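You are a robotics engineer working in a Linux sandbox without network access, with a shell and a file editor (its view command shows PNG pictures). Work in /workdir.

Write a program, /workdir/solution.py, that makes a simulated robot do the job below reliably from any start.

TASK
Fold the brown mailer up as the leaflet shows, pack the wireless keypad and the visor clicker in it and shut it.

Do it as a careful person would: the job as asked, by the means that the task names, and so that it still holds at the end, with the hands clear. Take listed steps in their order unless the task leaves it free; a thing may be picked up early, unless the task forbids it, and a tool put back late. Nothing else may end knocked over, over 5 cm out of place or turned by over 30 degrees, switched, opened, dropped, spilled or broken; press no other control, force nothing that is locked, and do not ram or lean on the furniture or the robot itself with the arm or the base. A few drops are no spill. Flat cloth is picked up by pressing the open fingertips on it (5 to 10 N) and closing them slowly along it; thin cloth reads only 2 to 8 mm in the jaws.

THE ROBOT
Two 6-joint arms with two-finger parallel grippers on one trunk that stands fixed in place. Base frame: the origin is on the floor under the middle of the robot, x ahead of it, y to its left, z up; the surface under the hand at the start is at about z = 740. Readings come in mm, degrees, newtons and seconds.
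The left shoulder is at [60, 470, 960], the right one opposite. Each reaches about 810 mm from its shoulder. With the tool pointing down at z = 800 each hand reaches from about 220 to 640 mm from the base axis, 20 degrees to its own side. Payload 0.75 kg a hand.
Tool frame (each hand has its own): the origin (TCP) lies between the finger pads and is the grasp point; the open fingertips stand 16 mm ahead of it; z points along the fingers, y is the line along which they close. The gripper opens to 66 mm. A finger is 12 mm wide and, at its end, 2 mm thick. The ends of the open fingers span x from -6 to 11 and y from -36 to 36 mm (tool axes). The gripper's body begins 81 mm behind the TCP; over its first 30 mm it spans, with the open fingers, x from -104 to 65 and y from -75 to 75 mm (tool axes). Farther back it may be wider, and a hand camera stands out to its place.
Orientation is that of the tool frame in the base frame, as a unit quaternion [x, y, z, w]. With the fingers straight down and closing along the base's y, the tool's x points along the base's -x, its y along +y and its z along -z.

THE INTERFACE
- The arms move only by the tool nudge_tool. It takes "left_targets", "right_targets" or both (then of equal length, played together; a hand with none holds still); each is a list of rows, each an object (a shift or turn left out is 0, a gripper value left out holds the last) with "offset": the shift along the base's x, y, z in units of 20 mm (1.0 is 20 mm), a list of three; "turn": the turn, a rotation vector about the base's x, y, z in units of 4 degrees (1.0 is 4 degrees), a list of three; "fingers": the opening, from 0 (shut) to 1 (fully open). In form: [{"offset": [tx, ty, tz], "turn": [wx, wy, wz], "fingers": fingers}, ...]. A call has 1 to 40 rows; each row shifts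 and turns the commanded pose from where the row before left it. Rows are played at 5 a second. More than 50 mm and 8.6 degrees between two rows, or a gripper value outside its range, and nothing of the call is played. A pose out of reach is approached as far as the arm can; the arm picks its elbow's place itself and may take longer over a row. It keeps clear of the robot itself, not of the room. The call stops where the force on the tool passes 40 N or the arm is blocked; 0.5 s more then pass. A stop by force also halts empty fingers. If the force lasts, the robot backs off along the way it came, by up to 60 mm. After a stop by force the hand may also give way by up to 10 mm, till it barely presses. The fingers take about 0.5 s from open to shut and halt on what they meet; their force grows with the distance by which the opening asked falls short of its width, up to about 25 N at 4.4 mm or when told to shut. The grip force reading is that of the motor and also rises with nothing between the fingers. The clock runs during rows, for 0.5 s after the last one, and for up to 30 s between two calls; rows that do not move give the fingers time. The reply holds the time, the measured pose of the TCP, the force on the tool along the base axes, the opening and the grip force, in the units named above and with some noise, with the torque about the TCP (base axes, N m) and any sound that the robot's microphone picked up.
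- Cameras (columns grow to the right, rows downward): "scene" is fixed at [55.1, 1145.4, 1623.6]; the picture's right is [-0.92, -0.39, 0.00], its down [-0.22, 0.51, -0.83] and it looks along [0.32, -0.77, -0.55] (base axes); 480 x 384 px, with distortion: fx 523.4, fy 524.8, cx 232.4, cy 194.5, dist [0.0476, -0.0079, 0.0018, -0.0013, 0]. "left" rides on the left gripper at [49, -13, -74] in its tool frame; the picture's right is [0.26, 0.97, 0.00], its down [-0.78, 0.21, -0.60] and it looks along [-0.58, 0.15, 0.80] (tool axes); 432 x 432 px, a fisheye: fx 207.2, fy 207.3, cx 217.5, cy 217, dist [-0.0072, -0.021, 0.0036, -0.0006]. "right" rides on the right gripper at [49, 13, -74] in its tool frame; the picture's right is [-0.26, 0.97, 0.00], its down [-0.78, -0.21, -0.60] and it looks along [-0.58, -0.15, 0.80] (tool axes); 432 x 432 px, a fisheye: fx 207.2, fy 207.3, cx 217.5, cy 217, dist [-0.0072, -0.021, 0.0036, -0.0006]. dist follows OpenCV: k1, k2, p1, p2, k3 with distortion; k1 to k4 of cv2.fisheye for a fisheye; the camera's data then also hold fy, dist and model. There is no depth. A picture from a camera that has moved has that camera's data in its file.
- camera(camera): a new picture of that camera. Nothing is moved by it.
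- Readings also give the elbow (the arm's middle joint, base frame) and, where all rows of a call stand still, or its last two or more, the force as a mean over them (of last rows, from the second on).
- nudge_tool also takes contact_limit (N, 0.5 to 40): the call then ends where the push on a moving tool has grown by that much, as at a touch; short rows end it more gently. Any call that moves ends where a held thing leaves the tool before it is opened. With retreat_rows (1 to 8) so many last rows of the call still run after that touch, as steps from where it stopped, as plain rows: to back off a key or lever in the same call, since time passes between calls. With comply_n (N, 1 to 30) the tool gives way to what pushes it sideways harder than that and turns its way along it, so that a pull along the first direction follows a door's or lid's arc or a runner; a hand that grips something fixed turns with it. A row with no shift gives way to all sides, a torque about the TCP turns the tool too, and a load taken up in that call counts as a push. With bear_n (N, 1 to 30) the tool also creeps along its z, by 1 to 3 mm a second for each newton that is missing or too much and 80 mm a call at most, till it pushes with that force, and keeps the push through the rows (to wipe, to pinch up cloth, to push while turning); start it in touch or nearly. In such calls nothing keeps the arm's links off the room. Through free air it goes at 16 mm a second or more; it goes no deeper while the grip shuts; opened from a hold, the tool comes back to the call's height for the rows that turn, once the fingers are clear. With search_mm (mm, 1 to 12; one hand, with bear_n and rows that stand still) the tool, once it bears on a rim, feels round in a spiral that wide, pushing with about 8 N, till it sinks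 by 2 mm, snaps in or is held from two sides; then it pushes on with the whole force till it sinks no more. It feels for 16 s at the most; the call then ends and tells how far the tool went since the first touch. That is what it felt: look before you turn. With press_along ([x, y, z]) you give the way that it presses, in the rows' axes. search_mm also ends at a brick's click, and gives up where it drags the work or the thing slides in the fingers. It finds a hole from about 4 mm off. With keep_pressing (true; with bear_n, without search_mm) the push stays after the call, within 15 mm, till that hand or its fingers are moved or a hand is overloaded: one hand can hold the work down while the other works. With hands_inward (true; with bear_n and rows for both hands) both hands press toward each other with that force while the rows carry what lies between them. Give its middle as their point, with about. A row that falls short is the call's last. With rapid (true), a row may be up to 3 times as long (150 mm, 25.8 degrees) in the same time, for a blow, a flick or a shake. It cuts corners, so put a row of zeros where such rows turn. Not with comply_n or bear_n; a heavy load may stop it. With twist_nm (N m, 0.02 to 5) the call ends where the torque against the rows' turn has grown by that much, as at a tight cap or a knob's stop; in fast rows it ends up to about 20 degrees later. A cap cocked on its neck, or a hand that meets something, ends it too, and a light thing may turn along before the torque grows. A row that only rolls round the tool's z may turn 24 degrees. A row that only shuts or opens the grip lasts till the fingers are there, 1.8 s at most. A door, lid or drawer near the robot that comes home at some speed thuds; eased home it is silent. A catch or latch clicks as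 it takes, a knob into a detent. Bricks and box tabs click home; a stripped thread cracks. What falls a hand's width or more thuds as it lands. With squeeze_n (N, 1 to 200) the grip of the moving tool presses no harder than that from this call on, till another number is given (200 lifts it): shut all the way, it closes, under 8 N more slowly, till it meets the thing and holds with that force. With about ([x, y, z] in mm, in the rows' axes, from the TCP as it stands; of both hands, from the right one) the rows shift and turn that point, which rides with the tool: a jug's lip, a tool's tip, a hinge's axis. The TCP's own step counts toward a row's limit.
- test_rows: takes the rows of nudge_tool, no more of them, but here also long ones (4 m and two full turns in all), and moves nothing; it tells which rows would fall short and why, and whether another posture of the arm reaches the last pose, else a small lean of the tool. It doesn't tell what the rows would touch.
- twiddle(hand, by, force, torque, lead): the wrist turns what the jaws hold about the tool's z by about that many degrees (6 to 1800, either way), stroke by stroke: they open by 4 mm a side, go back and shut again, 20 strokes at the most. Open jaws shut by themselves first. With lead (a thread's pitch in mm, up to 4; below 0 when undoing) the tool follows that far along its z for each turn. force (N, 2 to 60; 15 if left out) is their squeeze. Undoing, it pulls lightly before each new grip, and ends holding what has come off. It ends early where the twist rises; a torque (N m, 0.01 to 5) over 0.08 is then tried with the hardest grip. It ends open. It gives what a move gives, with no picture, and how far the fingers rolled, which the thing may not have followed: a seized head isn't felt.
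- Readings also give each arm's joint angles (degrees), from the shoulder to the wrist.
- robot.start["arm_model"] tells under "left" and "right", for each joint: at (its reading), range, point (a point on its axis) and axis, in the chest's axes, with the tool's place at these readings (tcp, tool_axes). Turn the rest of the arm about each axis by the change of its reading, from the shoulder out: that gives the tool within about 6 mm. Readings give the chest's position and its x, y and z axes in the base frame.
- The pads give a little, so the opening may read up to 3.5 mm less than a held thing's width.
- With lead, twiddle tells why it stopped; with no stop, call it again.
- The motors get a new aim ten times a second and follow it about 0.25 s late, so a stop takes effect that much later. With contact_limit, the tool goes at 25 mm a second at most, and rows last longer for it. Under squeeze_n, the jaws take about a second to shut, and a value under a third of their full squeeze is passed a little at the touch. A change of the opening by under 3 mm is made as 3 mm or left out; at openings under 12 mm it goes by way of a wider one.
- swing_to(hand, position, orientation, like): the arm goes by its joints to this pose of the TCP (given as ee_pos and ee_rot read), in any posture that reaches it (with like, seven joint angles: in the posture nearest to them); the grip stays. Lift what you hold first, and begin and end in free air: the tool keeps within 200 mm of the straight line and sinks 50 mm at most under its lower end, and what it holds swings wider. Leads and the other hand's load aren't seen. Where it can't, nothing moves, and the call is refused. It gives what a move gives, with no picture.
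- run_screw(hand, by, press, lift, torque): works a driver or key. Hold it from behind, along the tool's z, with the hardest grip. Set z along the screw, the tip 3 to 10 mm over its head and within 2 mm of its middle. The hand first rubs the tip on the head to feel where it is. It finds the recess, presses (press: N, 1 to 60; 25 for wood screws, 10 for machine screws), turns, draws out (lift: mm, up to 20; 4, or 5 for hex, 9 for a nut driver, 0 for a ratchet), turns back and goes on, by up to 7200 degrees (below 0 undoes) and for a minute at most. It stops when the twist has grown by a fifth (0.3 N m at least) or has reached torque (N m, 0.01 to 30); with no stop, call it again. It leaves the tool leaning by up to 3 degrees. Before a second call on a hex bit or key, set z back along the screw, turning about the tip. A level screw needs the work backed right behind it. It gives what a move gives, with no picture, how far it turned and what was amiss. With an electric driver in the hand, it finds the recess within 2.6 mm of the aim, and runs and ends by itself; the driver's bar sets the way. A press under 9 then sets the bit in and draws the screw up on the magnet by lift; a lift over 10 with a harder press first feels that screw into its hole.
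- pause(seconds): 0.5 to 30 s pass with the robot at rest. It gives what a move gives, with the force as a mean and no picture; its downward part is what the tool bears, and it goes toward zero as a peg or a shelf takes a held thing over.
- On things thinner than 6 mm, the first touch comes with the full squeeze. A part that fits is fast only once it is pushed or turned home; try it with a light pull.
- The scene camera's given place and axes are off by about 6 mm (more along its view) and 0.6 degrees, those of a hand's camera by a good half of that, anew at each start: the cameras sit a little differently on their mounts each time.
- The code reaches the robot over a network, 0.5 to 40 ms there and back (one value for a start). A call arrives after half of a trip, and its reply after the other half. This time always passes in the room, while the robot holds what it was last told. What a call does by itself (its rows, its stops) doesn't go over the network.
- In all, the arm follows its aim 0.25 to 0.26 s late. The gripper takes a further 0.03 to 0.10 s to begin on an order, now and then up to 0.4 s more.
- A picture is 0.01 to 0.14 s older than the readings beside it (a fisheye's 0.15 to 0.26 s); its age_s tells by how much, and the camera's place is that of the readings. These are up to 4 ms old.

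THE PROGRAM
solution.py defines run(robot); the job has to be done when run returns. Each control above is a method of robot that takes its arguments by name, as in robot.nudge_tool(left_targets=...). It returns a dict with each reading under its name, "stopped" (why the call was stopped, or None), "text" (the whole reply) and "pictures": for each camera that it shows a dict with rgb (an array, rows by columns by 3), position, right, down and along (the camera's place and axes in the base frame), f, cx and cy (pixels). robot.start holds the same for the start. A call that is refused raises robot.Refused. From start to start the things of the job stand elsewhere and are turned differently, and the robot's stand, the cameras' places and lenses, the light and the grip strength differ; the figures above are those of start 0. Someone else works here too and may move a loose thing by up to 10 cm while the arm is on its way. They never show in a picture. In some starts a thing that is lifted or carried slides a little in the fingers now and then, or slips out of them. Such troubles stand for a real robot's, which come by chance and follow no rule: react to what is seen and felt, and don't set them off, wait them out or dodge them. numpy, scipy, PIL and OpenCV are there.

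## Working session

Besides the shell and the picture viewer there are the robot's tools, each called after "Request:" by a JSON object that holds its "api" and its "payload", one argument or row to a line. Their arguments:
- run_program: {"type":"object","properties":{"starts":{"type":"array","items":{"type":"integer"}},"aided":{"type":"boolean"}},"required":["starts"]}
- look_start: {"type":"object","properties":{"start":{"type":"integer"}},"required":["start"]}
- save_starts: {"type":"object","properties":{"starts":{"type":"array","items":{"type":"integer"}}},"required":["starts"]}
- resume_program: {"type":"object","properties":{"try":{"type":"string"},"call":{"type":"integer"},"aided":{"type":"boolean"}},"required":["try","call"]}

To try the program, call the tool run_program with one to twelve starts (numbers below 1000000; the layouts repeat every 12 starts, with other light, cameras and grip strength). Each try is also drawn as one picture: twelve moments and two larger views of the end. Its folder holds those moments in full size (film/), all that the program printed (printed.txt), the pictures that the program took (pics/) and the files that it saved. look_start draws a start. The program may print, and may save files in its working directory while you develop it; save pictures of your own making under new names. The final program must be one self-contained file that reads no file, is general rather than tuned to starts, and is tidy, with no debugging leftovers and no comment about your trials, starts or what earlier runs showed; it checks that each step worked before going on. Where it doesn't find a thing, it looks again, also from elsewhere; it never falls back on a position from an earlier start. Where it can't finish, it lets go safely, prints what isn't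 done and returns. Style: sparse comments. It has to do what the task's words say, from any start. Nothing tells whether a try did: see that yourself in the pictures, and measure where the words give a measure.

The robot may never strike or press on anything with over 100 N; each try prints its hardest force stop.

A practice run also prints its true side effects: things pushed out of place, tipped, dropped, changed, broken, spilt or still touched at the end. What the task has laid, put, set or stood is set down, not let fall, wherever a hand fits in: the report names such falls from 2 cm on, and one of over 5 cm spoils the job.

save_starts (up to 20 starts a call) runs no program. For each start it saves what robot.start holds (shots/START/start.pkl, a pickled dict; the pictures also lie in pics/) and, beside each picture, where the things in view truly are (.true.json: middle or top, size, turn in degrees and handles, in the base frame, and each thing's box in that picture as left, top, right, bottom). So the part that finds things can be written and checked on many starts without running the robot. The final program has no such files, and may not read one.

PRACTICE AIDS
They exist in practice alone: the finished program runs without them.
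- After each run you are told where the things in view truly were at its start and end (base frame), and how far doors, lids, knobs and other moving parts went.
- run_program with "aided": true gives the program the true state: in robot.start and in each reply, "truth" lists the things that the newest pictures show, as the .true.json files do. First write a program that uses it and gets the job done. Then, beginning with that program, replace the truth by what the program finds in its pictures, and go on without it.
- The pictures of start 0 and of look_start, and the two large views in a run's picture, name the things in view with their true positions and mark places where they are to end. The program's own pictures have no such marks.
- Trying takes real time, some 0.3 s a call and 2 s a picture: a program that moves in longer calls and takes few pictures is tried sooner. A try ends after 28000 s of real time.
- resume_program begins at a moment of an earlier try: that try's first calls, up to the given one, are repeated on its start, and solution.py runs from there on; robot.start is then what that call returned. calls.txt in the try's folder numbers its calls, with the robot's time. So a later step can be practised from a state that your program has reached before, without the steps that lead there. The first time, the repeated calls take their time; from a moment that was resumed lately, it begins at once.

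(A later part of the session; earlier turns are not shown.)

```bash
cd /workdir; ls; wc -l src/*; cat src/k_move.py
```

```text
dev
pics
runs
shots
solution.py
src
start0
tools_truth.py
v
   195 src/a_geom.py
    85 src/b_model.py
   138 src/c_fit.py
   269 src/d_arms.py
    45 src/e_calib.py
    96 src/f_shape.py
   125 src/g_world.py
   276 src/h_touch.py
   156 src/i_find.py
   173 src/j_look.py
   274 src/k_move.py
   326 src/l_fold.py
   100 src/m_pack.py
   171 src/m_shut.py
    88 src/z_run.py
  2517 total


# ------------------------------------------- moving the blank and the items

SPOT = np.array([388.0, -22.0, -91.0])  # where both arms reach all of the blank's flaps
OUTLINE = RIM_POINT[::3]
SLIDE_POINTS = (125, 0), (70, -10), (112, 85), (100, 178), (40, 175)
BARE_SPOT = {"clicker": -11.0, "keypad": 42.0}  # where, along its top, an item has no keys

# A point of the crease, the flap's way and length, the angle that it is lifted to, the hand's stance and push,
# and by how much the flap is let curl.
BACK_HOOK = (99, HALF_Y, 0), (0, 1, 0), 58, 40, (0, -90), 14, 0
FRONT_HOOK = (-22, -HALF_Y, 0), (0, -1, 0), 61, 58, (0, -90), 14, 0
SIDE_HOOK = (HALF_X, 0, 0), (1, 0, 0), 126.5, 38, (0, 90), 8, 10


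def low_hand_points():
    """Where the hands come close to the table while they fold."""
    poses = [fork_pose(0, 66, x, 44) for x in (150, 110, 72)]
    poses += [hook_pose(crease, way, stance, 0, length + 12) for crease, way, length, _, stance, *_ in (BACK_HOOK, FRONT_HOOK, SIDE_HOOK)]
    P = np.vstack([surface(hand_parts(T, 66)) for T in poses])
    P = P[P[:, 2] < 27] * (1, 1, 0)
    return np.vstack([P, P[np.abs(P[:, 1]) < 50] * (-1, 1, 1)])


def nearer_hand(place):
    return min(HANDS, key=lambda hand: norm(place[:3, 3] - shoulder(hand)))


def grip_pose(name, flip, pitch, cant=0.0, along=0.0, depth=11.0):
    """The tool across an item's width, in the item's frame."""
    R = rot(1, cant) @ rot(2, 90 + flip) @ DOWN @ rot(1, pitch)
    return tip_at(rot(2, flip) @ (0, along, ITEMS[name][0][2] - depth), R)


class Mover(Watcher):
    """Making room to work."""

    held = None  # the item that was last picked up, and the shape of the grip

    def on_top(self, points):
        return depth_in(self.table, points[..., :2])

    def work_spot(self):
        """The place near the ideal one that is best for the leaflet and the table's edges."""
        leaflet = self.obstacles["leaflet"][1]
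        elbowroom = np.array([(x, 135, 110) for x in range(-330, 331, 30)])
        crease, way, length, top, stance, *_ = BACK_HOOK
        farthest = hook_pose(crease, way, stance, top, length + 7)
        ear = surface(hand_parts(ear_pose({"back": 73, "right back ear": 0}, "right back ear", (-16, -10, -45)), 0)) * (-1, 1, 1)

        def cost(shift):
            M = on_table(*(SPOT + shift))
            card, arms, hand = [LEAFLET.gap(leaflet, at(M, P)) for P in (OUTLINE, elbowroom, ear)]
            walls = self.on_top(at(M, [(-84, 0, 0), (84, 0, 0), (0, -40, 0)])).min()
            fork = self.on_top(at(M, [(150, 100, 0), (190, 180, 0)])).min()
            q = self.hands["right"].solve(M @ farthest)
            elbow = 0 if q is None else q[2]
            short = np.maximum([(20 - card) / 4, (10 - arms) / 18, (16 - hand) / 5, (45 - walls) / 15, (30 - fork) / 15, (36 - elbow) / 5], 0)
            return (short ** 2).sum() + (np.divide(shift, (13, 28, 2.5)) ** 2).sum()

        return on_table(*(SPOT + min(product(range(-18, 15, 4), range(-24, 43, 6), (-4, -2, 0, 2)), key=cost)))

    def slide_path(self, target):
        """Places of the blank on its way to a target, clear of the leaflet and well on the table."""
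        leaflet, ts = self.obstacles["leaflet"][1], np.linspace(0, 1, 17)

        def path(bulge):
            return [shifted(between(self.M, target, t), sin(180 * t) * bulge) for t in ts]

        def cost(bulge):
            places = path(bulge)[1:-1]
            gap = min(LEAFLET.gap(leaflet, at(M, OUTLINE)) for M in places)
            support = min(self.on_top(at(M, (0, 30, 0))) for M in places)
            return norm(bulge) + 8 * max(15 - gap, 0) + 3 * max(60 - support, 0)

        return path(min((rot(2, a) @ (r, 0, 0) for r in (0, 20, 40, 70) for a in range(0, 360, 45)), key=cost))

    def slide(self, path):
        """Drags the flat blank with a fingertip of each hand."""
        H, places, offers = self.hands, path[::4], {}
        self.employ("right")
        for h in HANDS:
            room, offers[h] = self.room(h, []), []
            cards = [P[P[:, 2] > TABLE + 9] for P in (card_points(unfold(M, self.angles)) for M in places)]
            for xy, tilt, swivel, roll in stances(SLIDE_POINTS, (20, 33, 45), (0, 35), (0, 30, -30)):
                point = np.array([SIDE[h] * xy[0], xy[1], CARD])
                R = outward(h, at(places[2], point), tilt, swivel, roll)
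                poses = [tip_against(at(M, point), -UP, R) for M in places]
                flat = abs(cast(self.frames(), at(self.M, point + 300 * UP), -UP[None])[0][0] - 300) < 4
                if flat and min(self.on_top(at(M, point)) for M in places) > 15 and all(H[h].solve(T, 5) is not None for T in poses):
                    parts = [arm_parts(H[h], H[h].solve(T), 0) for T in poses]
                    if min(*map(room, parts), *map(gap_to, parts, cards)) > 8 and abs(R[2, 1]) < 0.5:
                        offers[h].append((point, R, parts))
        for pair in stances(*[range(len(offers[h])) for h in HANDS]):
            (a, _, left), (b, _, right) = grips = [offers[h][i] for h, i in zip(HANDS, pair)]
            if norm(a - b) > 160 and all(gap_between(A, B) > 20 for A, B in zip(left, right)):
                break
        else:
            raise Trouble("the hands cannot slide the mailer")
        print('slide', a, b, pair)  # DEV
        for h, (point, R, _) in zip(HANDS, grips):
            self.bear(h, self.planned(tip_against(at(self.M, point), -UP, R)), 15)
        start = {h: H[h].target for h in HANDS}
        steps = path[1:] if self.astray(path[-1], 50, 15) else path[4::4]
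        tips = {h: np.array([at(M @ inv(self.M) @ start[h], TIP) for M in [self.M] + steps]) for h in HANDS}
        H.run({h: H.joint_path(h, [tip_at(tip, start[h][:3, :3]) for tip in tips[h][1:]]) for h in HANDS}, 2,
              {h: 6 * unit(np.diff(tips[h], axis=0)) - 15 * UP for h in HANDS})
        for _ in range(2):
            misses = {h: (tips[h][-1] - at(H[h].T, TIP)) * (1, 1, 0) for h in HANDS}
            pushes = {h: H[h].push * (1, 1, 0) + 0.7 * (H[h].stiffness() @ misses[h]) * (1, 1, 0) for h in HANDS}
            H.run({h: [H[h].goal] for h in HANDS}, 2, {h: [f * min(1, 12 / norm(f)) - 15 * UP] for h, f in pushes.items()})
        print('  slid', [at(H[h].T, TIP) - tips[h][-1] for h in HANDS])  # DEV
        self.M = path[-1]
        for h in HANDS:
            self.let_go(h)
        self.park(*HANDS)

    def make_room(self):
        """Brings the blank to where it can be folded, setting aside what lies in the way."""
        target = self.work_spot()
        print('spot', target[:2, 3], round(heading(target[:, 0]), 1))  # DEV
        for tries in range(8):
            self.see_blank()
            there = not self.astray(target, *np.multiply((7, 2), max(1, tries / 2.5)))
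            path = [self.M] if there else self.slide_path(target)
            if not self.clear(path):
                if there:
                    self.spot = target
                    return self.see()
                self.slide(path)
        raise Trouble("the mailer cannot be brought within reach")

    def clear(self, path):
        """Sets aside the items that the blank or the hands would meet. Returns whether there were any."""
        busy = np.vstack([card_points(unfold(M, {}))[::2] for M in path] + [at(path[-1], low_hand_points())])
        busy[:, 2], views, moved = TABLE + 5, [self.hands.look(h) for h in HANDS], False
        for name in ITEMS:
            place = find_item(name, views, self.whereabouts(name)[:2, 3])
            if place is not None:
                self.note(name, place)
            if BLOCKS[name].gap(self.whereabouts(name), busy) < 9:
                self.set_aside(name, busy)
                moved = True
        return moved

    def grips(self, name, place, hand, shapes):
        """The ways in which a hand can take an item that lies at a place."""
        arm, room, card = self.hands[hand], self.room(hand), card_points(self.frames())
        for shape in shapes:
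            T = place @ grip_pose(name, *shape)
            q, above = arm.solve(T, 5), arm.solve(shifted(T, 65 * UP), 4)
            if q is not None and above is not None and q[2] > 20:
                parts = arm_parts(arm, q, 66)
                if min(room(parts), gap_to(parts[2:], card), gap_to(parts[:2], card)) > 3:
                    yield shape

    def pick(self, name, hand, shapes):
        """Lifts an item off the table. Returns the shape of the grip."""
        H, width = self.hands, ITEMS[name][0][0]
        for _ in range(8):
            place = self.whereabouts(name)
            del self.obstacles[name]
            shape = next(self.grips(name, place, hand, shapes), None)
            self.obstacles[name] = BLOCKS[name], place
            if shape is None:
                self.draw_near(name, hand)
                continue
            H.grip(hand, 66.0)
            self.travel(hand, H[hand].solve(shifted(place @ grip_pose(name, *shape), 65 * UP)))
            H.settle(hand, 3.0, 2)
            self.note(name, find_item(name, [H.look(hand)], place[:2, 3]))
            if name not in self.obstacles or differ(place, self.whereabouts(name)):
                continue
            T = self.whereabouts(name) @ grip_pose(name, *shape)
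            H.move(hand, shifted(T, 22 * UP))
            H.settle(hand, 1.5, 3)
            H.move(hand, T, 6)
            H.settle(hand, 1.5, 2)
            H.grip(hand, 0.0)
            H.move(hand, shifted(T, 12 * UP), 6)
            if abs(H[hand].width + 1.5 - width) < 4.5:
                H[hand].load = [(self.obstacles.pop(name)[0], inv(grip_pose(name, shape[0], shape[1], 0, *shape[3:])))]
                self.held = name, shape
                return shape
            H.move(hand, T, 6)
            H.grip(hand, 66.0)
            H.move(hand, shifted(T, 50 * UP))
        raise Trouble(f"the {name} cannot be picked up")

    def carry(self, hand, name, T):
        """Takes a held item to a pose of the tool. Returns whether it is still held."""
        H = self.hands
        H.move(hand, shifted(H[hand].target, 25 * UP), 8)
        self.travel(hand, H.joint_path(hand, [T])[0])
        if H.grip(hand, 0.0) < ITEMS[name][0][0] - 8:
            H[hand].load = []
        return bool(H[hand].load)

    def set_aside(self, name, busy):
        hand = nearer_hand(self.whereabouts(name))
        self.pick(name, hand, stances((0, 180), (0, 12, -12, 24, -24), (0, 8, -8)))
        self.put_down(hand, busy)
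        self.park(hand)

    def put_down(self, hand, busy=np.zeros((0, 3))):
        """Sets the item in a hand on a free part of the table."""
        H, (name, shape) = self.hands, self.held
        block, others, start = BLOCKS[name], surface(list(self.obstacles.values())), H[hand].target[:2, 3]
        busy, spots = np.vstack([busy, card_points(self.frames())]), []
        busy[:, 2] = TABLE + 5
        for x, y, yaw in product(range(230, 680, 12), range(-500, 600, 12), range(0, 180, 30)):
            place = on_table(x, y, yaw)
            far = norm(place[:2, 3] - shoulder(hand)[:2])
            if far < 600 and self.on_top(place[:3, 3]) > 30:
                gap = min(block.gap(place, busy[norm(busy - place[:3, 3], axis=1) < 95]), block.gap(place, others) - 10)
                if gap > 11:
                    overhang = max(-self.on_top(at(place, block.points)).min(), -20)
                    spots.append((norm(place[:2, 3] - start) - 9 * gap + 5 * overhang + 4 * max(far - 550, 0), (x, y, yaw)))
        shapes = [(flip, shape[1], 0, *shape[3:]) for flip in (0, 180)]
        spot, shape = next(((spot, shape) for _, spot in sorted(spots) for shape in self.bare_grips(name, on_table(*spot), hand, shapes)),
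                           (None, shape))
        T = H[hand].target if spot is None else on_table(*spot) @ grip_pose(name, *shape)
        print('aside', name, spot, shape)  # DEV
        if spot is None or self.carry(hand, name, shifted(T, 30 * UP)):
            H.move(hand, shifted(T, 5 * UP), 6)
            H.touch(hand)
            self.release(hand, 66.0)
            H.move(hand, shifted(T, 50 * UP))
            self.note(name, spot)

    def bare_grips(self, name, place, hand, shapes):
        load, self.hands[hand].load = self.hands[hand].load, []
        found = list(self.grips(name, place, hand, shapes))
        self.hands[hand].load = load
        return found

    def release(self, hand, opening):
        self.hands.press(hand, 0)
        self.hands.grip(hand, opening)
        self.hands[hand].load = []

    def draw_near(self, name, hand):
        """Drags an item by its top to where a hand can take it."""
        H, place, block = self.hands, self.whereabouts(name), BLOCKS[name]
        point, start = at(place, (0, BARE_SPOT[name], block.high[2])), place[:3, 3]
        del self.obstacles[name]
        things = np.vstack([surface(list(self.obstacles.values())), card_points(self.frames())])
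        now = block.gap(place, things)
        shapes = stances((0, 180), (0, 12, -12))
        for r, way in product(range(40, 260, 20), range(0, 360, 15)):
            step = rot(2, way) @ (r, 0, 0)
            if (self.on_top(start + step) > 45 and all(block.gap(shifted(place, t * step), things) > min(now, 12) - 1 for t in (0.3, 0.6, 1))
                    and all(any(self.grips(name, shifted(place, t * step) @ pose(R=rot(2, a)), hand, shapes)) for t, a in ((0.8, 0), (1, 15), (1, -15)))):
                break
        else:
            raise Trouble(f"the {name} is out of reach")

        def plan(*stance):
            return [(self.planned(tip_against(point + t * step, -UP, outward(hand, point, *stance))), {}) for t in (0, 0.5, 1)]

        T = plan(*self.choose(hand, stances((30, 42, 54, 10, 62, -18), (0, 25, -25), (0, 25, -25)), plan, enough=12))[0][0]
        print('draw', name, step)  # DEV
        self.obstacles[name] = block, place
        above = H[hand].solve(shifted(self.placed(T) @ pose((0, 0, -50)), 25 * UP))
        if above is not None:
            self.look_from(hand, above)
            self.note(name, find_item(name, [H.look(hand)], start[:2]))
        if not differ(place, self.whereabouts(name), 10):
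            del self.obstacles[name]
            self.bear(hand, T, 5)
            H.move(hand, shifted(H[hand].target, step), 8)
            self.let_go(hand)
            self.obstacles[name] = block, shifted(place, step)
```

```bash
cd /workdir; cat src/h_touch.py; cat src/z_run.py
```

```text
# ------------------------------------------------------ touching the card
# Strokes are planned in the mailer's frame as if the right hand worked and the left one held.

def finger_tip(R, opening, way):
    """The pad's end of the finger that stands farthest along a way."""
    return TIP + (0, opening / 2 * np.sign(R[:, 1] @ way), 0)


def arc_point(crease, way, angle, r):
    return np.asarray(crease, float) + r * (cos(angle) * np.asarray(way, float) + sin(angle) * UP)


def row_at(table, u):
    return [np.interp(u, np.arange(len(table)), column) for column in table.T]


class Folder(World):
    """Reaching for the card, holding it and pushing it."""

    worker, holder = "right", "left"

    def employ(self, hand):
        self.worker, self.holder = hand, OTHER[hand]

    @property
    def frame(self):
        return self.M @ np.diag([SIDE[self.worker], 1, 1, 1])

    def placed(self, T):
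        return self.frame @ T @ np.diag([1, SIDE[self.worker], 1, 1])

    def planned(self, T):
        return inv(self.frame) @ T @ np.diag([1, SIDE[self.worker], 1, 1])

    def named(self, name):
        side, _, rest = name.partition(" ")
        return OTHER[side] + " " + rest if rest and self.worker == "left" else name

    def mirrored(self, angles):
        return {self.named(name): angle for name, angle in angles.items()}

    def angle(self, name):
        return self.angles.get(self.named(name), 0.0)

    def rate(self, hand, steps, opening=0.0, touch=(), room=None):
        """The least clearance along steps of (pose, crease angles); the fingers may meet the touched panels."""
        arm, room, worst, last = self.hands[hand], room or self.room(hand), FAR, None
        touch = [self.named(name) for name in touch]
        path = [arm.solve(self.placed(T), 3) for T, _ in steps]
        for q, (_, angles) in zip(path, steps):
            if q is None or last is not None and np.abs(q - last).max() > 170:
                return -np.inf
            parts, frames, last = arm_parts(arm, q, opening), self.frames(**self.mirrored(angles)), q
            worst = min(worst, room(parts), gap_to(parts[:2], card_points(frames, touch)) + 3,
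                        gap_to(parts[2:7], card_points(frames)) - 3, q[4], 1.5 * (163 - q[2]), 3 * (q[2] - 17))
        return worst

    def choose(self, hand, options, plan, opening=0.0, touch=(), enough=3.0):
        """The first option whose plan leaves enough room, or else the roomiest."""
        room, best, most = self.room(hand), None, -7.0
        for option in options:
            gap = self.rate(hand, plan(*option), opening, touch, room)
            if gap > most:
                best, most = option, gap
            if gap >= enough:
                break
        if best is None:
            raise Trouble(f"the {hand} hand has no room")
        if best != options[0] or most < enough: print('  choose', hand, best, round(most, 1))  # DEV
        return best

    def reach(self, hand, T, back, opening=0.0):
        """Brings a hand exactly to a pose, from a little way back."""
        H = self.hands
        if H[hand].opening != opening:
            if H.grip(hand, opening) > opening + 1.7 and not opening:
                raise Trouble(f"the {hand} hand has caught something")
        self.travel(hand, H.joint_path(hand, [self.placed(shifted(T, back))])[0])
        H.move(hand, self.placed(T), 8)
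        H.settle(hand)

    def go(self, hand, poses, step=8.0, forces=None, openings=None, brace=0.0):
        """Moves through poses, with a force exerted and an opening at each. The other hand may brace against it."""
        H, path, extras = self.hands, [], [np.r_[self.hands[hand].push, self.hands[hand].opening]]
        for i, T in enumerate(poses):
            line = H.line(hand, self.placed(T), step, path[-1] if path else None)
            path += line
            extra = np.r_[self.frame[:3, :3] @ (np.zeros(3) if forces is None else forces[i]),
                          H[hand].opening if openings is None else openings[i]]
            extras += list(np.linspace(extras[-1], extra, len(line) + 1)[1:])
        extras = np.array(extras[1:])
        paths, pushes, mate = {hand: H.joint_path(hand, path)}, {hand: extras[:, :3]}, H[OTHER[hand]]
        if brace:
            paths[mate.hand], pushes[mate.hand] = [mate.goal] * len(path), mate.push * UP - brace * extras[:, :3] * (1, 1, 0)
        H.run(paths, 1, pushes, openings={hand: extras[:, 3]})

    def trace(self, hand, poses, openings=None, most=16.0):
        """Moves through poses one by one, pushing as hard as it takes to keep up with them."""
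        arm = self.hands[hand]
        force = self.frame[:3, :3].T @ arm.push
        for i, T in enumerate(poses):
            for _ in range(3):
                arm.goal, arm.way = arm.q, np.zeros(6)
                self.go(hand, [T], 20, [force], openings and [openings[i]])
                miss = at(arm.target, TIP) - at(arm.T, TIP)
                force = force + 0.6 * self.frame[:3, :3].T @ arm.stiffness() @ miss
                force *= min(1, most / (norm(force) + 1e-9))
                if norm(miss) < 3.5:
                    break
            if norm(miss) > 14:
                raise Trouble(f"the {hand} hand is held back")
            if _ == 2: print('   trace', i, self.frame[:3, :3].T @ miss, force)  # DEV

    def bear(self, hand, T, newtons, back=(0, 0, 30)):
        """Sets the shut fingers on something and presses down."""
        self.reach(hand, shifted(T, 5 * UP), back)
        if not self.hands.touch(hand):
            raise Trouble(f"the {hand} hand does not feel what it is to press")
        self.hands.press(hand, newtons, True)

    def hold(self, x, y, tilt, toward, roll, newtons=19, shifts=((0, 0),), later=()):
        """Holds the mailer down by its floor, clear of where its flaps are now and will be later."""
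        def plan(shift, *stance):
            return [(tip_against(np.array([x + shift[0], y + shift[1], CARD]), -UP, lean(*stance)), angles) for angles in ({}, *later)]

        options = stances(shifts, (tilt, tilt + 5, tilt - 5), (toward, toward - 10, toward + 10), (roll, roll - 15, roll + 15))
        self.bear(self.holder, plan(*self.choose(self.holder, options, plan, 0.0, ["floor"]))[0][0], newtons)

    def let_go(self, hand):
        self.hands.press(hand, 0)
        self.hands.move(hand, shifted(self.hands[hand].target, 25 * UP), 8)

    def park(self, *hands):
        for hand in sorted(hands, key=lambda h: self.hands[h].push.any()):
            if self.hands[hand].push.any():
                self.let_go(hand)
            self.look_from(hand, self.lookout(hand))

    def look_from(self, hand, q):
        arm = self.hands[hand]
        if np.abs(arm.goal - q).max() > 4 or arm.lost:
            self.travel(hand, q, still=1)
        if arm.opening < 66 and not arm.load:
            self.hands.grip(hand, 66.0)

    def fingertip(self, hand, way):
        T = self.planned(self.hands[hand].T)
        return at(T, finger_tip(T[:3, :3], self.hands[hand].opening, way))

    def hook(self, crease, way, length, top, stance, preload, curl):
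        """Lifts a flap off the table by the friction of a pad on its edge, and lets it go again."""
        H, hand, way = self.hands, self.worker, np.asarray(way, float)
        self.reach(hand, hook_pose(crease, way, stance, 0, length + 4, 7), 35 * UP, 66.0)
        down = 0.45 * preload * UP * H.touch(hand, most=14)
        z = max(self.fingertip(hand, way)[2], -4)
        toward = (self.fingertip(self.holder, way) - self.fingertip(hand, way)) * (1, 1, 0)
        skew = toward / abs(toward @ way) + way  # a push straight at the holding hand does not turn the mailer
        self.go(hand, [hook_pose(crease, way, stance, 0, r, z) for r in (length + 1, length - 2)], 2,
                [-down - 3 * way, -down + (preload + 1) * (skew - way)], brace=0.4)
        r = np.clip((self.fingertip(hand, way) - crease) @ way, length - 6, length + 2)
        angles = np.r_[np.degrees(np.array([0, 1.5, 3]) / length), np.linspace(350 / length, top, 9)]
        loads = np.interp(angles, (25, 60), (preload, 0.45 * preload))
        self.go(hand, [hook_pose(crease, way, stance, a, r - curl * min(a / 26, 1) ** 2, z) for a in angles], 6,
                [arc_point(0, way, a, -f) + f * cos(a) * skew + arc_point(0, way, a + 90, a / 18) for a, f in zip(angles, loads)], brace=0.5)
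        p = self.fingertip(hand, way) - crease; print(f'  hook z {z:.1f} in {r - length:.1f} up {np.hypot(p @ way, p[2] - z) - length:.1f}', down[2])  # DEV
        if curl: self.snap('hooked', ('scene',))  # DEV
        T = hook_pose(crease, way, stance, 30, length + 26, z, 10)
        self.go(hand, [hook_pose(crease, way, stance, top, length + 7, z), T, shifted(T, 45 * UP)], brace=1.0)


FINGERS = surface([(Solid(*FINGER.slices, step=2.0), T) for _, T in hand_parts(np.eye(4), 0)[:2]])


def behind(angles, name, xy, R):
    """The pose in which the shut fingers, their tip at a place of the blank, meet a panel's outer face."""
    F = unfold(np.eye(4), angles)[name]
    T = tip_at(at(F, (*xy, 0)), R)
    P = at(inv(F) @ T, FINGERS)
    return shifted(T, -F[:3, 2] * P[depth_in(PANELS[name][3], P[:, :2]) > 0, 2].max(initial=0))


def behind_edge(angle, length, pitch, depth):
    """The angle and radius of a fingertip whose face, at a pitch, bears on a flap's edge."""
    slant = min(angle + pitch, 90)
    r, lag = length - 3 - depth * sin(slant), depth * cos(slant) + CARD / 2
    return angle - heading((r, lag)), np.hypot(r, lag)


def shove_pose(crease, way, stance, angle, length, pitch=14.0, depth=14.0, opening=66.0):
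    """The open hand with its outer finger behind a flap's edge."""
    return hook_pose(crease, way, stance, *behind_edge(angle, length, pitch, depth), CARD / 2, pitch, opening)


def hook_pose(crease, way, stance, angle, r, z=0.0, pitch=None, opening=66.0):
    """The open hand with its outer fingertip on an arc round a crease. A stance is a lean along the crease and a roll."""
    sideways, roll = stance
    pitch = 9 + 0.35 * min(angle, 32) if pitch is None else pitch
    R = turn(np.cross(UP, way) * pitch) @ turn(np.multiply(way, sideways)) @ lean(0, heading(np.negative(way)), roll)
    return tip_at(arc_point(crease, way, angle, r) + z * UP, R, finger_tip(R, opening, way))


# The back wall's angle: the fork's slope against it, its slant toward the lid and how far its roll trails.
FORK = np.array([(0, 30, 0, 0), (10, 30, 0, 9), (20, 27, 0, 6), (40, 20, 8, 5), (60, 10, 14, 5), (70, 3, 18, 2),
                 (85, -6, 21, 0), (105, -8, 22, 3), (112, -8, 23, 7), (132, -13, 28, 33)], float)


def fork_pose(angle, opening=66.0, x=74.0, r=45.0):
    """The right hand, coming from the side, with one finger under the back wall."""
    slope, slant, trail = [np.interp(angle, FORK[:, 0], column) for column in FORK.T[1:]]
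    along, face, across = [arc_point(0, (0, 1, 0), angle + a, 1) for a in (0, 90, 90 - trail)]
    R = aim(-cos(slope) * (sin(slant) * along + (cos(slant), 0, 0)) - sin(slope) * face, across)
    return tip_at(r * along - CARD / 2 * face + (x, HALF_Y, CARD / 2), R, finger_tip(R, opening, -face))


# An ear's angle, and the tilt, heading and roll of the finger that pushes it.
EARS = {"right back ear": np.array([(0, 52, 175, 40), (145, 46, 158, 40)], float),
        "right front ear": np.array([(-45, 28, 198, 66), (30, 50, 177, 66)], float)}


def ear_pose(angles, name, change):
    stance = [np.interp(angles[name], EARS[name][:, 0], column) for column in EARS[name].T[1:]]
    return behind(angles, name, (123, 76.5 if "back" in name else -76.5), lean(*np.add(stance, change)))


def wing_pose(angles, change):
    return behind(angles, "right wing", (118, 166), lean(*np.add((70, 206 - 0.3 * angles["right wing"], 82), change)))


SIDE_CREASES = ("right outer", "right top", "right inner")

# The side wall's three creases, the tool's tilt, and the room left behind the outer wall.
RAISE = np.array([(0, 2, 10, 30), (15, 6, 25, 30), (45, 6, 25, 33), (70, 6, 25, 36), (90, 6, 25, 40)], float)
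CURL = np.array([(50, 4, 24, 48), (90, 6, 30, 45), (91, 14, 40, 42), (90, 45, 45, 38), (75, 70, 45, 34)], float)
ROLL = np.array([(50, 42, 18, 14, 40), (68, 55, 30, 14, 22), (88, 75, 32, 12, 1), (90, 86, 36, 6, -3),
                 (90, 88, 48, 0, -3), (90, 90, 56, -5, 1)], float)


def side_angles(row):
    return dict(zip(SIDE_CREASES, row))


def edge_height(row):
    return np.dot((60.8, 7, 58.7), sin(np.cumsum(row[:3])))


def inner_face(row):
    return arc_point(0, (1, 0, 0), sum(row[:3]) + 90, 1)


def curl_pose(rise, top, inner, tilt, r=None, slant=0.0, roll=90.0, y=0.0):
    """The shut hand with its leading finger on the inner wall: on its face at a radius, or else behind its edge."""
    F, R = unfold(np.eye(4), side_angles((rise, top, inner)))["right inner"], rot(1, tilt) @ rot(0, slant) @ lean(0, 180, roll)
    out = R[:, 1] * np.sign(R[0, 1])
    if r:
        lead = at(F, (156.3 + r, y, 0))
    else:
        lead = arc_point(at(F, (156.3, y, CARD / 2)), (1, 0, 0), *behind_edge(rise + top + inner, 58.7, tilt - 21, 13))
    lead += out * 2 * (out @ F[:3, 2] < 0)
    lead[2] = max(lead[2], 5)
    return tip_at(lead, R)


def roll_pose(rise, top, inner, tilt, slack, r=48.0, slant=12.0, y=-8.0):
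    """The pose and opening with one finger on the inner wall and the other behind the outer one."""
    T, F = curl_pose(rise, top, inner, tilt, r, slant, -90, y), unfold(np.eye(4), side_angles([rise]))["right outer"]
    out = T[:3, 1] * np.sign(T[0, 1])
    opening = np.clip((F[:3, 3] - at(T, TIP)) @ F[:3, 2] / min(out @ F[:3, 2], -0.01) + slack, 0, 64)
    return shifted(T, out * opening / 2), opening


def ear_press_pose(back, R, r=40.0):
    """The shut fingers lying across the sloping edge of the far back ear."""
    edge = at(unfold(np.eye(4), {"back": back, "left back ear": 88})["left back ear"], (-85 - r, 132 - 0.625 * r, CARD / 2))
    return tip_at(edge + 5.5 * UP, R, TIP - (0, 0, 12))


# ----------------------------------------------------------- the whole job

class Job(Shutter):
    """The steps in their order, each tried again if it fails."""

    def steps(self):
        return [("find the things", self.survey),
                ("bring the mailer within reach", self.make_room),
                ("raise the back wall", self.back_wall),
                ("raise the front wall", self.front_wall),
                ("turn the left ears in", self.ears, "left"),
                ("turn the right ears in", self.ears, "right"),
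                ("roll the right side wall in", self.side_wall, "right"),
                ("roll the left side wall in", self.side_wall, "left"),
                ("bring the box near", self.bring_near),
                ("pack the clicker", self.pack, "clicker"),
                ("pack the keypad", self.pack, "keypad"),
                ("fold the left wing", self.wing, "left"),
                ("fold the tuck", self.tuck),
                ("fold the right wing", self.wing, "right"),
                ("shut the lid", self.shut)]

    def back_off(self, hand):
        """Lets go of the card and draws a hand back the roomiest way."""
        H, arm = self.hands, self.hands[hand]
        H.press(hand, 0)
        pinching = not arm.load and arm.opening < arm.width - 1
        H.grip(hand, min(arm.width + 25, 66) if pinching else arm.opening, squeeze_n=200)
        room, card, T, length = self.room(hand), card_points(self.frames()), arm.target, 70 if pinching else 50

        def gap(way):
            path = [arm.solve(shifted(T, share * length * way)) for share in (0.25, 0.5, 0.75, 1)]
            return -np.inf if any(q is None for q in path) else sum(min(room(p), gap_to(p, card)) for p in (arm_parts(arm, q) for q in path))

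        mixes = ((0, 1, 0), (1, 1, 0), (1, 0, 0), (1, 1, 1), (0.3, 0, 1))[:2 if pinching else None]
        way = max((unit(a * UP - b * T[:3, 2] + c * SIDE[hand] * self.M[:3, 0]) for a, b, c in mixes), key=gap)
        if gap(way) > -np.inf:
            H.move(hand, shifted(T, length * way), 8)

    def recover(self):
        """Frees the hands, whatever they were doing, and looks at the mailer anew."""
        H = self.hands
        if self.table is None:
            return
        for hand in sorted(HANDS, key=lambda h: h != self.worker):
            if H[hand].target[2, 3] < TABLE + 200 or gap_to(arm_parts(H[hand], H[hand].goal), card_points(self.frames())) < 15:
                self.back_off(hand)
        creases = [self.named(name) for name in self.bending]
        if self.spot is not None:
            try:
                self.see(*creases, unsure=True, parked=False)
            except Trouble as trouble:
                print("Looking again:", trouble)
        for hand in HANDS:
            if H[hand].load:
                self.put_down(hand)
        self.park(*HANDS)
        if self.spot is not None:
            self.see(*creases, closely=True, unsure=True)

    def attempt(self, what, step, *args):
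        """Returns whether a step could be done."""
        for tries in range(6):
            try:
                if tries:
                    self.recover()
                step(*args)
                return True
            except (Trouble, self.hands.robot.Refused) as trouble:
                print(f"Trying to {what}: {trouble}")
                self.failed(trouble)  # DEV
        return False

    def work(self):
        steps = self.steps()
        while steps and self.attempt(*steps[0]):
            del steps[0]
        if steps:
            self.attempt("let go", self.recover)
            print("Not done:", "; ".join(what for what, *_ in steps))
        else:
            print("The keypad and the clicker are packed and the mailer is shut.")


def run(robot):
    Job(Hands(robot)).work()
```

```bash
cd /workdir; cat src/m_pack.py; cat src/g_world.py; cat src/j_look.py
```

```text
# ----------------------------------------------------------------- packing
# The upright lid leaves room for the hand only if it leans to the front and sets an item down toward the back.
# The items end side by side, clear of where the wings and the tuck come down.

# An item's middle, its slant, the height of its lower edge, and how far to the right of its middle it is held.
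PACKING = {"clicker": (-30, 10, 18.5, 6, 0), "keypad": (6, 30, 26, 3, 17)}


def packing_pose(name, hand):
    (x, y, slant, lift, _), half = PACKING[name], ITEMS[name][0][0] / 2
    return pose((x, y - half, CARD + lift), rot(0, slant)) @ pose((0, half, 0), rot(2, 90 * SIDE[hand]))


def nudge_pose(x, y, z):
    """The shut fingers inside the box, turned so that the hand clears both the lid and the front wall."""
    return tip_at(np.array([x, y, z]), lean(np.interp(y, (-20, 50), (6, 35)), 90, 180))


class Packer(Builder):
    """Putting the items into the box."""

    def bring_near(self):
        """Slides the box to where both hands reach round its lid."""
        corners = np.c_[PANELS["floor"][3], np.zeros(4)]
        hand = surface(hand_parts(shifted(wing_pose({"back": 90, "right wing": 0}, (-20, -10, 0)), (30, 12, 0)), 0)) * (-1, 1, 1)

        def cost(xy):
            M = on_table(*xy, -90)
            short = 8 - self.on_top(at(M, corners)).min(), 20 - LEAFLET.gap(self.obstacles["leaflet"][1], at(M, hand))
            return norm((xy[0] - 340, 0.7 * (xy[1] + 5))) + 3 * np.maximum(short, 0).sum()

        self.spot, self.bending = on_table(*min(product(range(325, 400, 5), range(-40, 30, 5)), key=cost), -90), ()
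        for _ in range(3):
            if self.astray(self.spot, 10, 3):
                self.move_to(self.spot)

    def put_in(self, name):
        """Carries an item into the box and lets go of it there. Returns the hand."""
        H, hand = self.hands, nearer_hand(self.whereabouts(name))
        along, out = -SIDE[hand] * PACKING[name][4], rot(0, PACKING[name][2]) @ UP
        self.park(OTHER[hand])
        shape = self.pick(name, hand, stances((0, 180), (0, 12, -12), (0, 8, -8), (along,), (8.0,)))
        T = packing_pose(name, hand) @ grip_pose(name, 0, shape[1], 0, along, 8.0)
        if not self.carry(hand, name, self.M @ shifted(T, 85 * out)):
            raise Trouble(f"the {name} has slipped out of the fingers")
        H.settle(hand, 2.0, 3)
        self.see(parked=False)
        H.move(hand, self.M @ shifted(T, 22 * out), 8)
        H.settle(hand, 1.0, 3)
        H.move(hand, self.M @ T, 4)
        H.grip(hand, ITEMS[name][0][0] + 4.0)
        H[hand].load = []
        H.move(hand, self.M @ shifted(T, 25 * out), 5)
        H.move(hand, self.M @ shifted(T, 85 * out))
        return hand

    def see_inside(self, name, hand):
        """Looks for an item in the box, from more than one place if need be. Returns whether it is there."""
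        H = self.hands
        self.contents.pop(name, None)
        H.grip(hand, 66.0)
        for aside in (None, (0, 0, 15), (25, -10, 25), (-25, -10, 25)):
            if aside:
                self.travel(hand, H.joint_path(hand, [self.M @ shifted(nudge_pose(PACKING[name][0], 0, 95), aside)])[0])
            self.see(parked=False)
            place = find_item(name, [H.look(hand)], self.M[:2, 3], 90, CARD)
            place = None if place is None else inv(self.M) @ shifted(on_table(*place), CARD * UP)
            if place is not None and abs(place[0, 3]) < HALF_X and abs(place[1, 3]) < HALF_Y:
                self.contents[name] = place
                return True
        return False

    def shove(self, hand, x, first, last, back):
        """Sweeps the shut fingers along the floor, toward the front or the back."""
        self.park(OTHER[hand])
        self.employ(hand)
        x *= SIDE[hand]
        self.reach(hand, nudge_pose(x, first, 28), back)
        self.go(hand, [nudge_pose(x, y, 11) for y in np.linspace(first, last, 6)], 4)
        self.go(hand, [nudge_pose(x, last + 7 * np.sign(first - last), 20), nudge_pose(x, -4, 95)])

    def pack(self, name):
        hand = "left" if name == "clicker" else "right"
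        self.begin(hand)
        if name in self.obstacles or not self.see_inside(name, hand):
            if not self.see_inside(name, self.put_in(name)):
                raise Trouble(f"the {name} is not in the box")
        for _ in range(2):
            x, y = self.contents[name][:2, 3]
            print('  packed', name, x, y)  # DEV
            if name == "clicker" and y > -18:
                self.shove(hand, x, min(y + 37, 48), 2.5, rot(0, 32) @ (0, 0, 60))
            elif name == "keypad" and 5 < y < 25:
                self.shove(hand, max(x, 23), y - 37, 2, 60 * UP)
            else:
                break
            if not self.see_inside(name, hand):
                raise Trouble(f"the {name} is not to be seen in the box")


# ---------------------------------------------------- moving in free air

PLATE_X, PLATE_Z = 188.0, 850.0
PARK = np.array([25, 5, 95, 0, 75, 25.0])
LOOKOUTS = np.array([(235, -40, 225), (85, -88, 245)], float)  # the right hand's, in the mailer's frame


class World:
    """What is known of the table top, and ways through it."""

    def __init__(self, hands):
        self.hands = hands
        self.M, self.angles = None, {}
        self.obstacles = {}
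        self.last_seen = {}
        self.contents = {}  # the packed items' poses in the mailer's frame
        self.spot = None  # where the mailer belongs, once it has been brought there

    def frames(self, **more):
        return unfold(self.M, {**self.angles, **more})

    def room(self, hand, other=None):
        """A function that gives the clearance of a posture from the furniture and the other arm."""
        arm, mate = self.hands[hand], self.hands[OTHER[hand]]
        fixed = list(self.obstacles.values()) + (arm_parts(mate, mate.goal) if other is None else other)
        fixed += [(BLOCKS[name], self.M @ place) for name, place in self.contents.items()]
        points = surface(fixed)

        def clearance(parts):
            P = surface(parts)
            plate = np.maximum(P[:, 0] - PLATE_X, P[:, 2] - PLATE_Z).min()
            return min(plate, surface(parts[2:])[:, 2].min() - TABLE, gap_to(parts, points), gap_to(fixed, P))

        return clearance

    def lookout(self, hand, k=0):
        """A posture from which a hand's camera sees the whole mailer."""
        arm, room, card = self.hands[hand], self.room(hand), card_points(self.frames())
        for shift in ((0, 0, 0), (0, -30, 10), (35, 0, 10), (30, -40, 30), (-40, -40, 30)) * (self.spot is not None):
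            eye, middle = at(self.M, np.array([LOOKOUTS[k] + shift, (70, -33, 0)]) * (SIDE[hand], 1, 1))
            q = arm.solve(pose(eye, aim(middle - eye, (0, 1, 0))), 4)
            if q is not None and min(room(arm_parts(arm, q, 66)), gap_to(arm_parts(arm, q, 66), card)) > 22:
                return q
        return PARK

    def clearance(self, hand):
        """A function that gives the clearance of a posture from everything."""
        arm, room, card = self.hands[hand], self.room(hand), card_points(self.frames())

        def clearance(q):
            parts = arm_parts(arm, q)
            return min(room(parts), gap_to(parts, card), surface(parts[:2])[:, 2].min() - TABLE)

        return clearance

    def way_out(self, hand, q, margin=14.0):
        """Postures that lead from one in a tight place to one with room, by the roomiest of some straight ways."""
        arm, clearance = self.hands[hand], self.clearance(hand)
        T, best, most = arm.pose_at(q), [q], min(clearance(q), 0) - 3
        for up, back, x, y in product((1, 0), (0, 1), (0, -0.35, 0.35), (0, -0.5, -1.1, 0.4)) if clearance(q) < margin else ():
            way, path, gaps = up * UP - back * T[:3, 2] + self.M[:3, :2] @ (x, y), [q], []
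            for far in range(8, 130, 8) if way.any() else ():
                path.append(arm.solve(shifted(T, far * unit(way))))
                gaps.append(-np.inf if path[-1] is None else clearance(path[-1]))
                worth = min(np.add(gaps, 3.0 * 0.5 ** np.arange(len(gaps)))) - far / 60
                if worth < most or path[-1] is None:
                    break
                if gaps[-1] > margin + 3:
                    best, most = path, worth
                    break
        return best

    def route(self, hand, start, q, margin):
        """Postures that lead to one through free air, or None. Two trees of them grow till they meet."""
        arm, clearance = self.hands[hand], self.clearance(hand)

        def apart(a, b):
            return np.abs((b - a) * (9, 9, 7, 3, 4, 2)).sum()

        def free(a, b):
            n = int(apart(a, b) / 14) + 1
            for t in sorted(np.arange(1, n + 1) / n, key=lambda t: (t * 8) % 1):
                p = a + t * (b - a)
                if clearance(p) < min([margin] + [gap - 2 + 0.15 * apart(p, end) for end, gap in ends]):
                    return False
            return True

        def near(q):
            T = arm.pose_at(q)
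            way = rng.uniform(0, 90) * UP - rng.uniform(0, 70) * T[:3, 2] + rng.normal(0, min(tries * 1.5, 45), 3)
            return arm.solve(shifted(T, way * rng.choice((0.4, 1))))

        rng, ends = np.random.default_rng(0), [(end, clearance(end)) for end in (start, q)]
        if free(start, q):
            return [q]
        forth, back = [[start]], [[q]]
        for tries in range(160):
            mine, theirs = (forth, back) if tries % 2 == 0 else (back, forth)
            branch = mine[rng.integers(len(mine))]
            via = near(branch[-1])
            if via is not None and tries > 12 and rng.random() < 0.4:
                via += rng.random() * (PARK - via) * (1, 1, 1, 1, 1, 0)
            if via is not None and free(branch[-1], via):
                mine.append(branch + [via])
                link = next((other for other in theirs[:1] + theirs[:0:-1][:5] if free(via, other[-1])), None)
                if link:
                    return (mine[-1] + link[::-1] if mine is forth else link + mine[-1][::-1])[1:]
        return None

    def travel(self, hand, q, margin=14.0, still=0):
        H, arm = self.hands, self.hands[hand]
        arm.lag += 0.25 * (LAG - arm.lag)
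        out, into = [arm.goal], [q]
        route = self.route(hand, arm.goal, q, margin) or self.route(hand, arm.goal, q, 7.0)
        if not route:
            out, into = self.way_out(hand, arm.goal), self.way_out(hand, q)[::-1]
            route = self.route(hand, out[-1], into[0], 10.0) or self.route(hand, out[-1], into[0], 1.0)
        if not route:
            raise Trouble(f"the {hand} hand finds no free way")
        legs = [H.arc(hand, b, a) + [b] for a, b in zip(out[-1:] + route, route)]  # a row at rest keeps a corner from being cut
        H.run({hand: out[1:] + sum(legs, []) + into[1:]}, still)
        if arm.lost:
            H.swing(hand, q)


# ---------------------------------------------------------- keeping track

SURVEY = np.array([(55, 8, 74, 0, 92, 55), (42, 0, 85, 0, 58, 25), (30, -3, 90, 0, 80, 30), (5, -3, 90, 0, 80, 5)], float)
BLOCKS = {name: Solid((0, -w / 2, w / 2, -l / 2, l / 2), (h, -w / 2, w / 2, -l / 2, l / 2), step=8.0)
          for name, ((w, l, h), _) in ITEMS.items()}


# The shapes in which a wing, a side wall and the lid come to rest.
SHAPES = {"right wing": [{"right wing": 0}, {"right wing": 88}],
          "right outer": [side_angles(row) for row in ((3, 2, 8), (48, 4, 15), (50, 36, 14), (52, 52, 62), (90, 88, 92))],
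          "tuck": [{"lid": lid, "tuck": tuck} for lid, tuck in ((9, 66), (52, 70), (90, 89))]}


def outward(hand, point, tilt, swivel=0.0, roll=0.0):
    """The tool, leaning away from its shoulder."""
    return lean(tilt, heading(point - shoulder(hand)) + swivel * SIDE[hand], roll * SIDE[hand])


def differ(A, B, mm=12.0, degrees=8.0):
    miss = inv(A) @ B
    return norm(miss[:2, 3]) > mm or abs(heading(miss[:, 0])) > degrees


def showing_blank(views, place):
    """Those views whose cameras can be located against the flat blank."""
    frames, good = unfold(on_table(*place), {}), []
    for view in views:
        believed = view.T
        count, share = locate_camera(view, frames)
        view.T = believed
        good += [view] * bool(count > 90 and share > 0.6)
    return good


class Watcher(Folder):
    """Finding the things and following the mailer's shape."""

    table, scene, locked = None, None, ()

    def look_round(self, shift):
        H, views = self.hands, []
        for q in SURVEY - (shift, 0, 0, 0, 0, shift):
            H.run({h: H.arc(h, q) for h in HANDS}, 2)
            views += [H.look(h) for h in HANDS]
        return views

    def calibrate_on(self, views, place):
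        place, residual = calibrate(self.hands, showing_blank(views, place), place)
        for view in views:
            view.T = self.hands.camera_pose(view, self.hands[view.camera].error)
        self.M = on_table(*place)
        self.table, leaflet = find_table(views, self.M)
        self.obstacles["leaflet"] = ROUND_LEAFLET, leaflet
        return place, residual

    def survey(self):
        """Finds the blank, the table, the leaflet and the items, and calibrates the arms on the blank."""
        H = self.hands
        for h in HANDS:
            H.swing(h, np.r_[min(H[h].angles[0], 50), SURVEY[-1, 1:5], min(H[h].angles[5], 50)])
        for shift in (0, 8, 25):
            views = self.look_round(shift)
            guesses = sorted(map(guess_blank, views[:6]), reverse=True)
            place = next((place for _, place in guesses if len(showing_blank(views, place)) >= 3), None)
            if place is None:
                continue
            place, _ = self.calibrate_on(views, place)
            for h in HANDS:
                room = self.room(h)
                for q in viewpoints(H[h], self.M, 9, lambda q: room(arm_parts(H[h], q)) > 24):
                    self.travel(h, q, 22)
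                    H.send({h: [H[h].told]}, 1)
                    views.append(H.look(h))
                self.travel(h, PARK, 22)
            place, residual = self.calibrate_on(views, place)
            print('calibrated', place, round(residual, 2), len(views))  # DEV
            if residual < 0.55 and len(showing_blank(views[8:], place)) >= 11:
                for name in ITEMS:
                    self.note(name, find_item(name, views))
                return
        raise Trouble("the flat mailer is not to be seen")

    def note(self, name, place):
        self.obstacles.pop(name, None)
        if place is not None:
            self.obstacles[name] = BLOCKS[name], on_table(*place)
            self.last_seen[name] = on_table(*place)[:3, 3]

    def look_at(self, point):
        """A picture of a point of the table from well above it, or None."""
        for hand in sorted(HANDS, key=lambda h: norm(point - shoulder(h))):
            clearance = self.clearance(hand)
            for far, tilt, swivel in stances((185, 230, 290), (15, 30, 45, 0, 58), (0, 25, -25)):
                q = self.hands[hand].solve(pose(point, outward(hand, point, tilt, swivel)) @ pose((0, 0, -far)), 4)
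                if q is not None and clearance(q) > 24:
                    self.park(OTHER[hand])
                    self.look_from(hand, q)
                    return self.hands.look(hand)
        return None

    def whereabouts(self, name):
        """Where an item lies; if it is lost, it is sought ever farther from where it was last seen."""
        if name not in self.obstacles:
            last = self.last_seen.get(name, self.M[:3, 3])
            points = patch(*last[:2], 840, 140).reshape(-1, 3)
            points = points[(depth_in(self.table, points[:, :2]) > -50) & (norm(points[:, :2], axis=1) < 850)]
            for point in sorted(points, key=lambda point: norm(point - last))[:32]:
                view = self.look_at(point)
                self.note(name, view and find_item(name, [view], point, 130))
                if name in self.obstacles:
                    break
            else:
                raise Trouble(f"the {name} is not to be seen")
        return self.obstacles[name][1]

    def views(self, closely=False):
        """Pictures from where the hands are and from the scene camera; closely, first from above the front."""
        H, views = self.hands, []
        if closely:
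            self.look_from(self.worker, self.lookout(self.worker, 1))
            views.append(H.look(self.worker))
            self.park(self.worker)
        views += [H.look(h) for h in HANDS]
        if self.scene is not None:
            views.append(H.look("scene"))
            views[-1].T = self.scene
        things = list(self.obstacles.values()) + [(BLOCKS[name], self.M @ place) for name, place in self.contents.items()]
        for view in views:
            weigh(view, self.table, things, self.M[:3, 3])
        return views

    def state(self, shape=()):
        angles = {**self.angles, **self.mirrored(dict(shape))}
        return np.array([*self.M[:2, 3], heading(self.M[:, 0])] + [angles.get(name, 0.0) for name in CREASES])

    def see_blank(self):
        """Finds the flat blank anew, and the scene camera's place by it."""
        self.scene, flat = None, np.zeros(len(CREASES))
        views, spread = self.views(), np.r_[10, 10, 5, flat + 0.1]
        fits = [fit_mailer(views, [self.state()], spread)]
        if fits[0][1] < 0.6:
            fits += [fit_mailer(views, [np.r_[guess_blank(view)[1], flat]], spread) for view in views]
        x, share = max(fits, key=lambda fit: fit[1])
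        if share < 0.4:
            raise Trouble("the flat mailer is not to be seen")
        self.M = on_table(*x[:3])
        scene = self.hands.look("scene")
        count, share = locate_camera(scene, self.frames(), 12)
        self.scene = scene.T if count > 120 and share > 0.55 else None
        print('blank', self.M[:2, 3], round(heading(self.M[:, 0]), 1), 'scene', count, round(share, 2))  # DEV

    def see(self, *free, closely=False, unsure=False, parked=True):
        """Measures the mailer's place and its creases; the free ones may be far from where they are expected."""
        self.park(*[h for h in HANDS if parked and not self.hands[h].push.any()])
        priors = [self.state()] + [self.state(shape) for name in free if unsure for shape in SHAPES.get(name, ())]
        doubt = 35.0 if unsure and len(priors) == 1 else 18.0
        fixed = [name for name in CREASES if name.split()[0] in self.locked and "wing" not in name] + ["back", "front"] * bool(self.locked)
        views, creases = self.views(closely), np.array([0.3 if name in fixed else doubt if self.named(name) in free else 3.0 for name in CREASES])
        x, share = fit_mailer(views, priors, np.r_[5, 5, 2.5, creases])
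        for spread in (np.r_[18, 18, 8, creases], np.r_[5, 5, 2.5, creases + (creases + 6) * (creases > 1)], np.r_[45, 45, 16, creases]):
            if share < 0.55:
                x, share = max((x, share), fit_mailer(views, priors, spread), key=lambda fit: fit[1])
        self.share = share  # DEV
        if share < 0.3:
            raise Trouble("the mailer is not to be seen")
        most = {"left wing": 92, "right wing": 92, "tuck": 72 if x[3 + CREASES.index("lid")] < 14 else 180}
        self.M = on_table(*x[:3])
        self.angles.update({name: min(angle, most.get(name, 180)) for name, angle in zip(CREASES, x[3:]) if name not in fixed})

    def astray(self, target, mm=12.0, degrees=3.5):
        return differ(target, self.M, mm, degrees)
```

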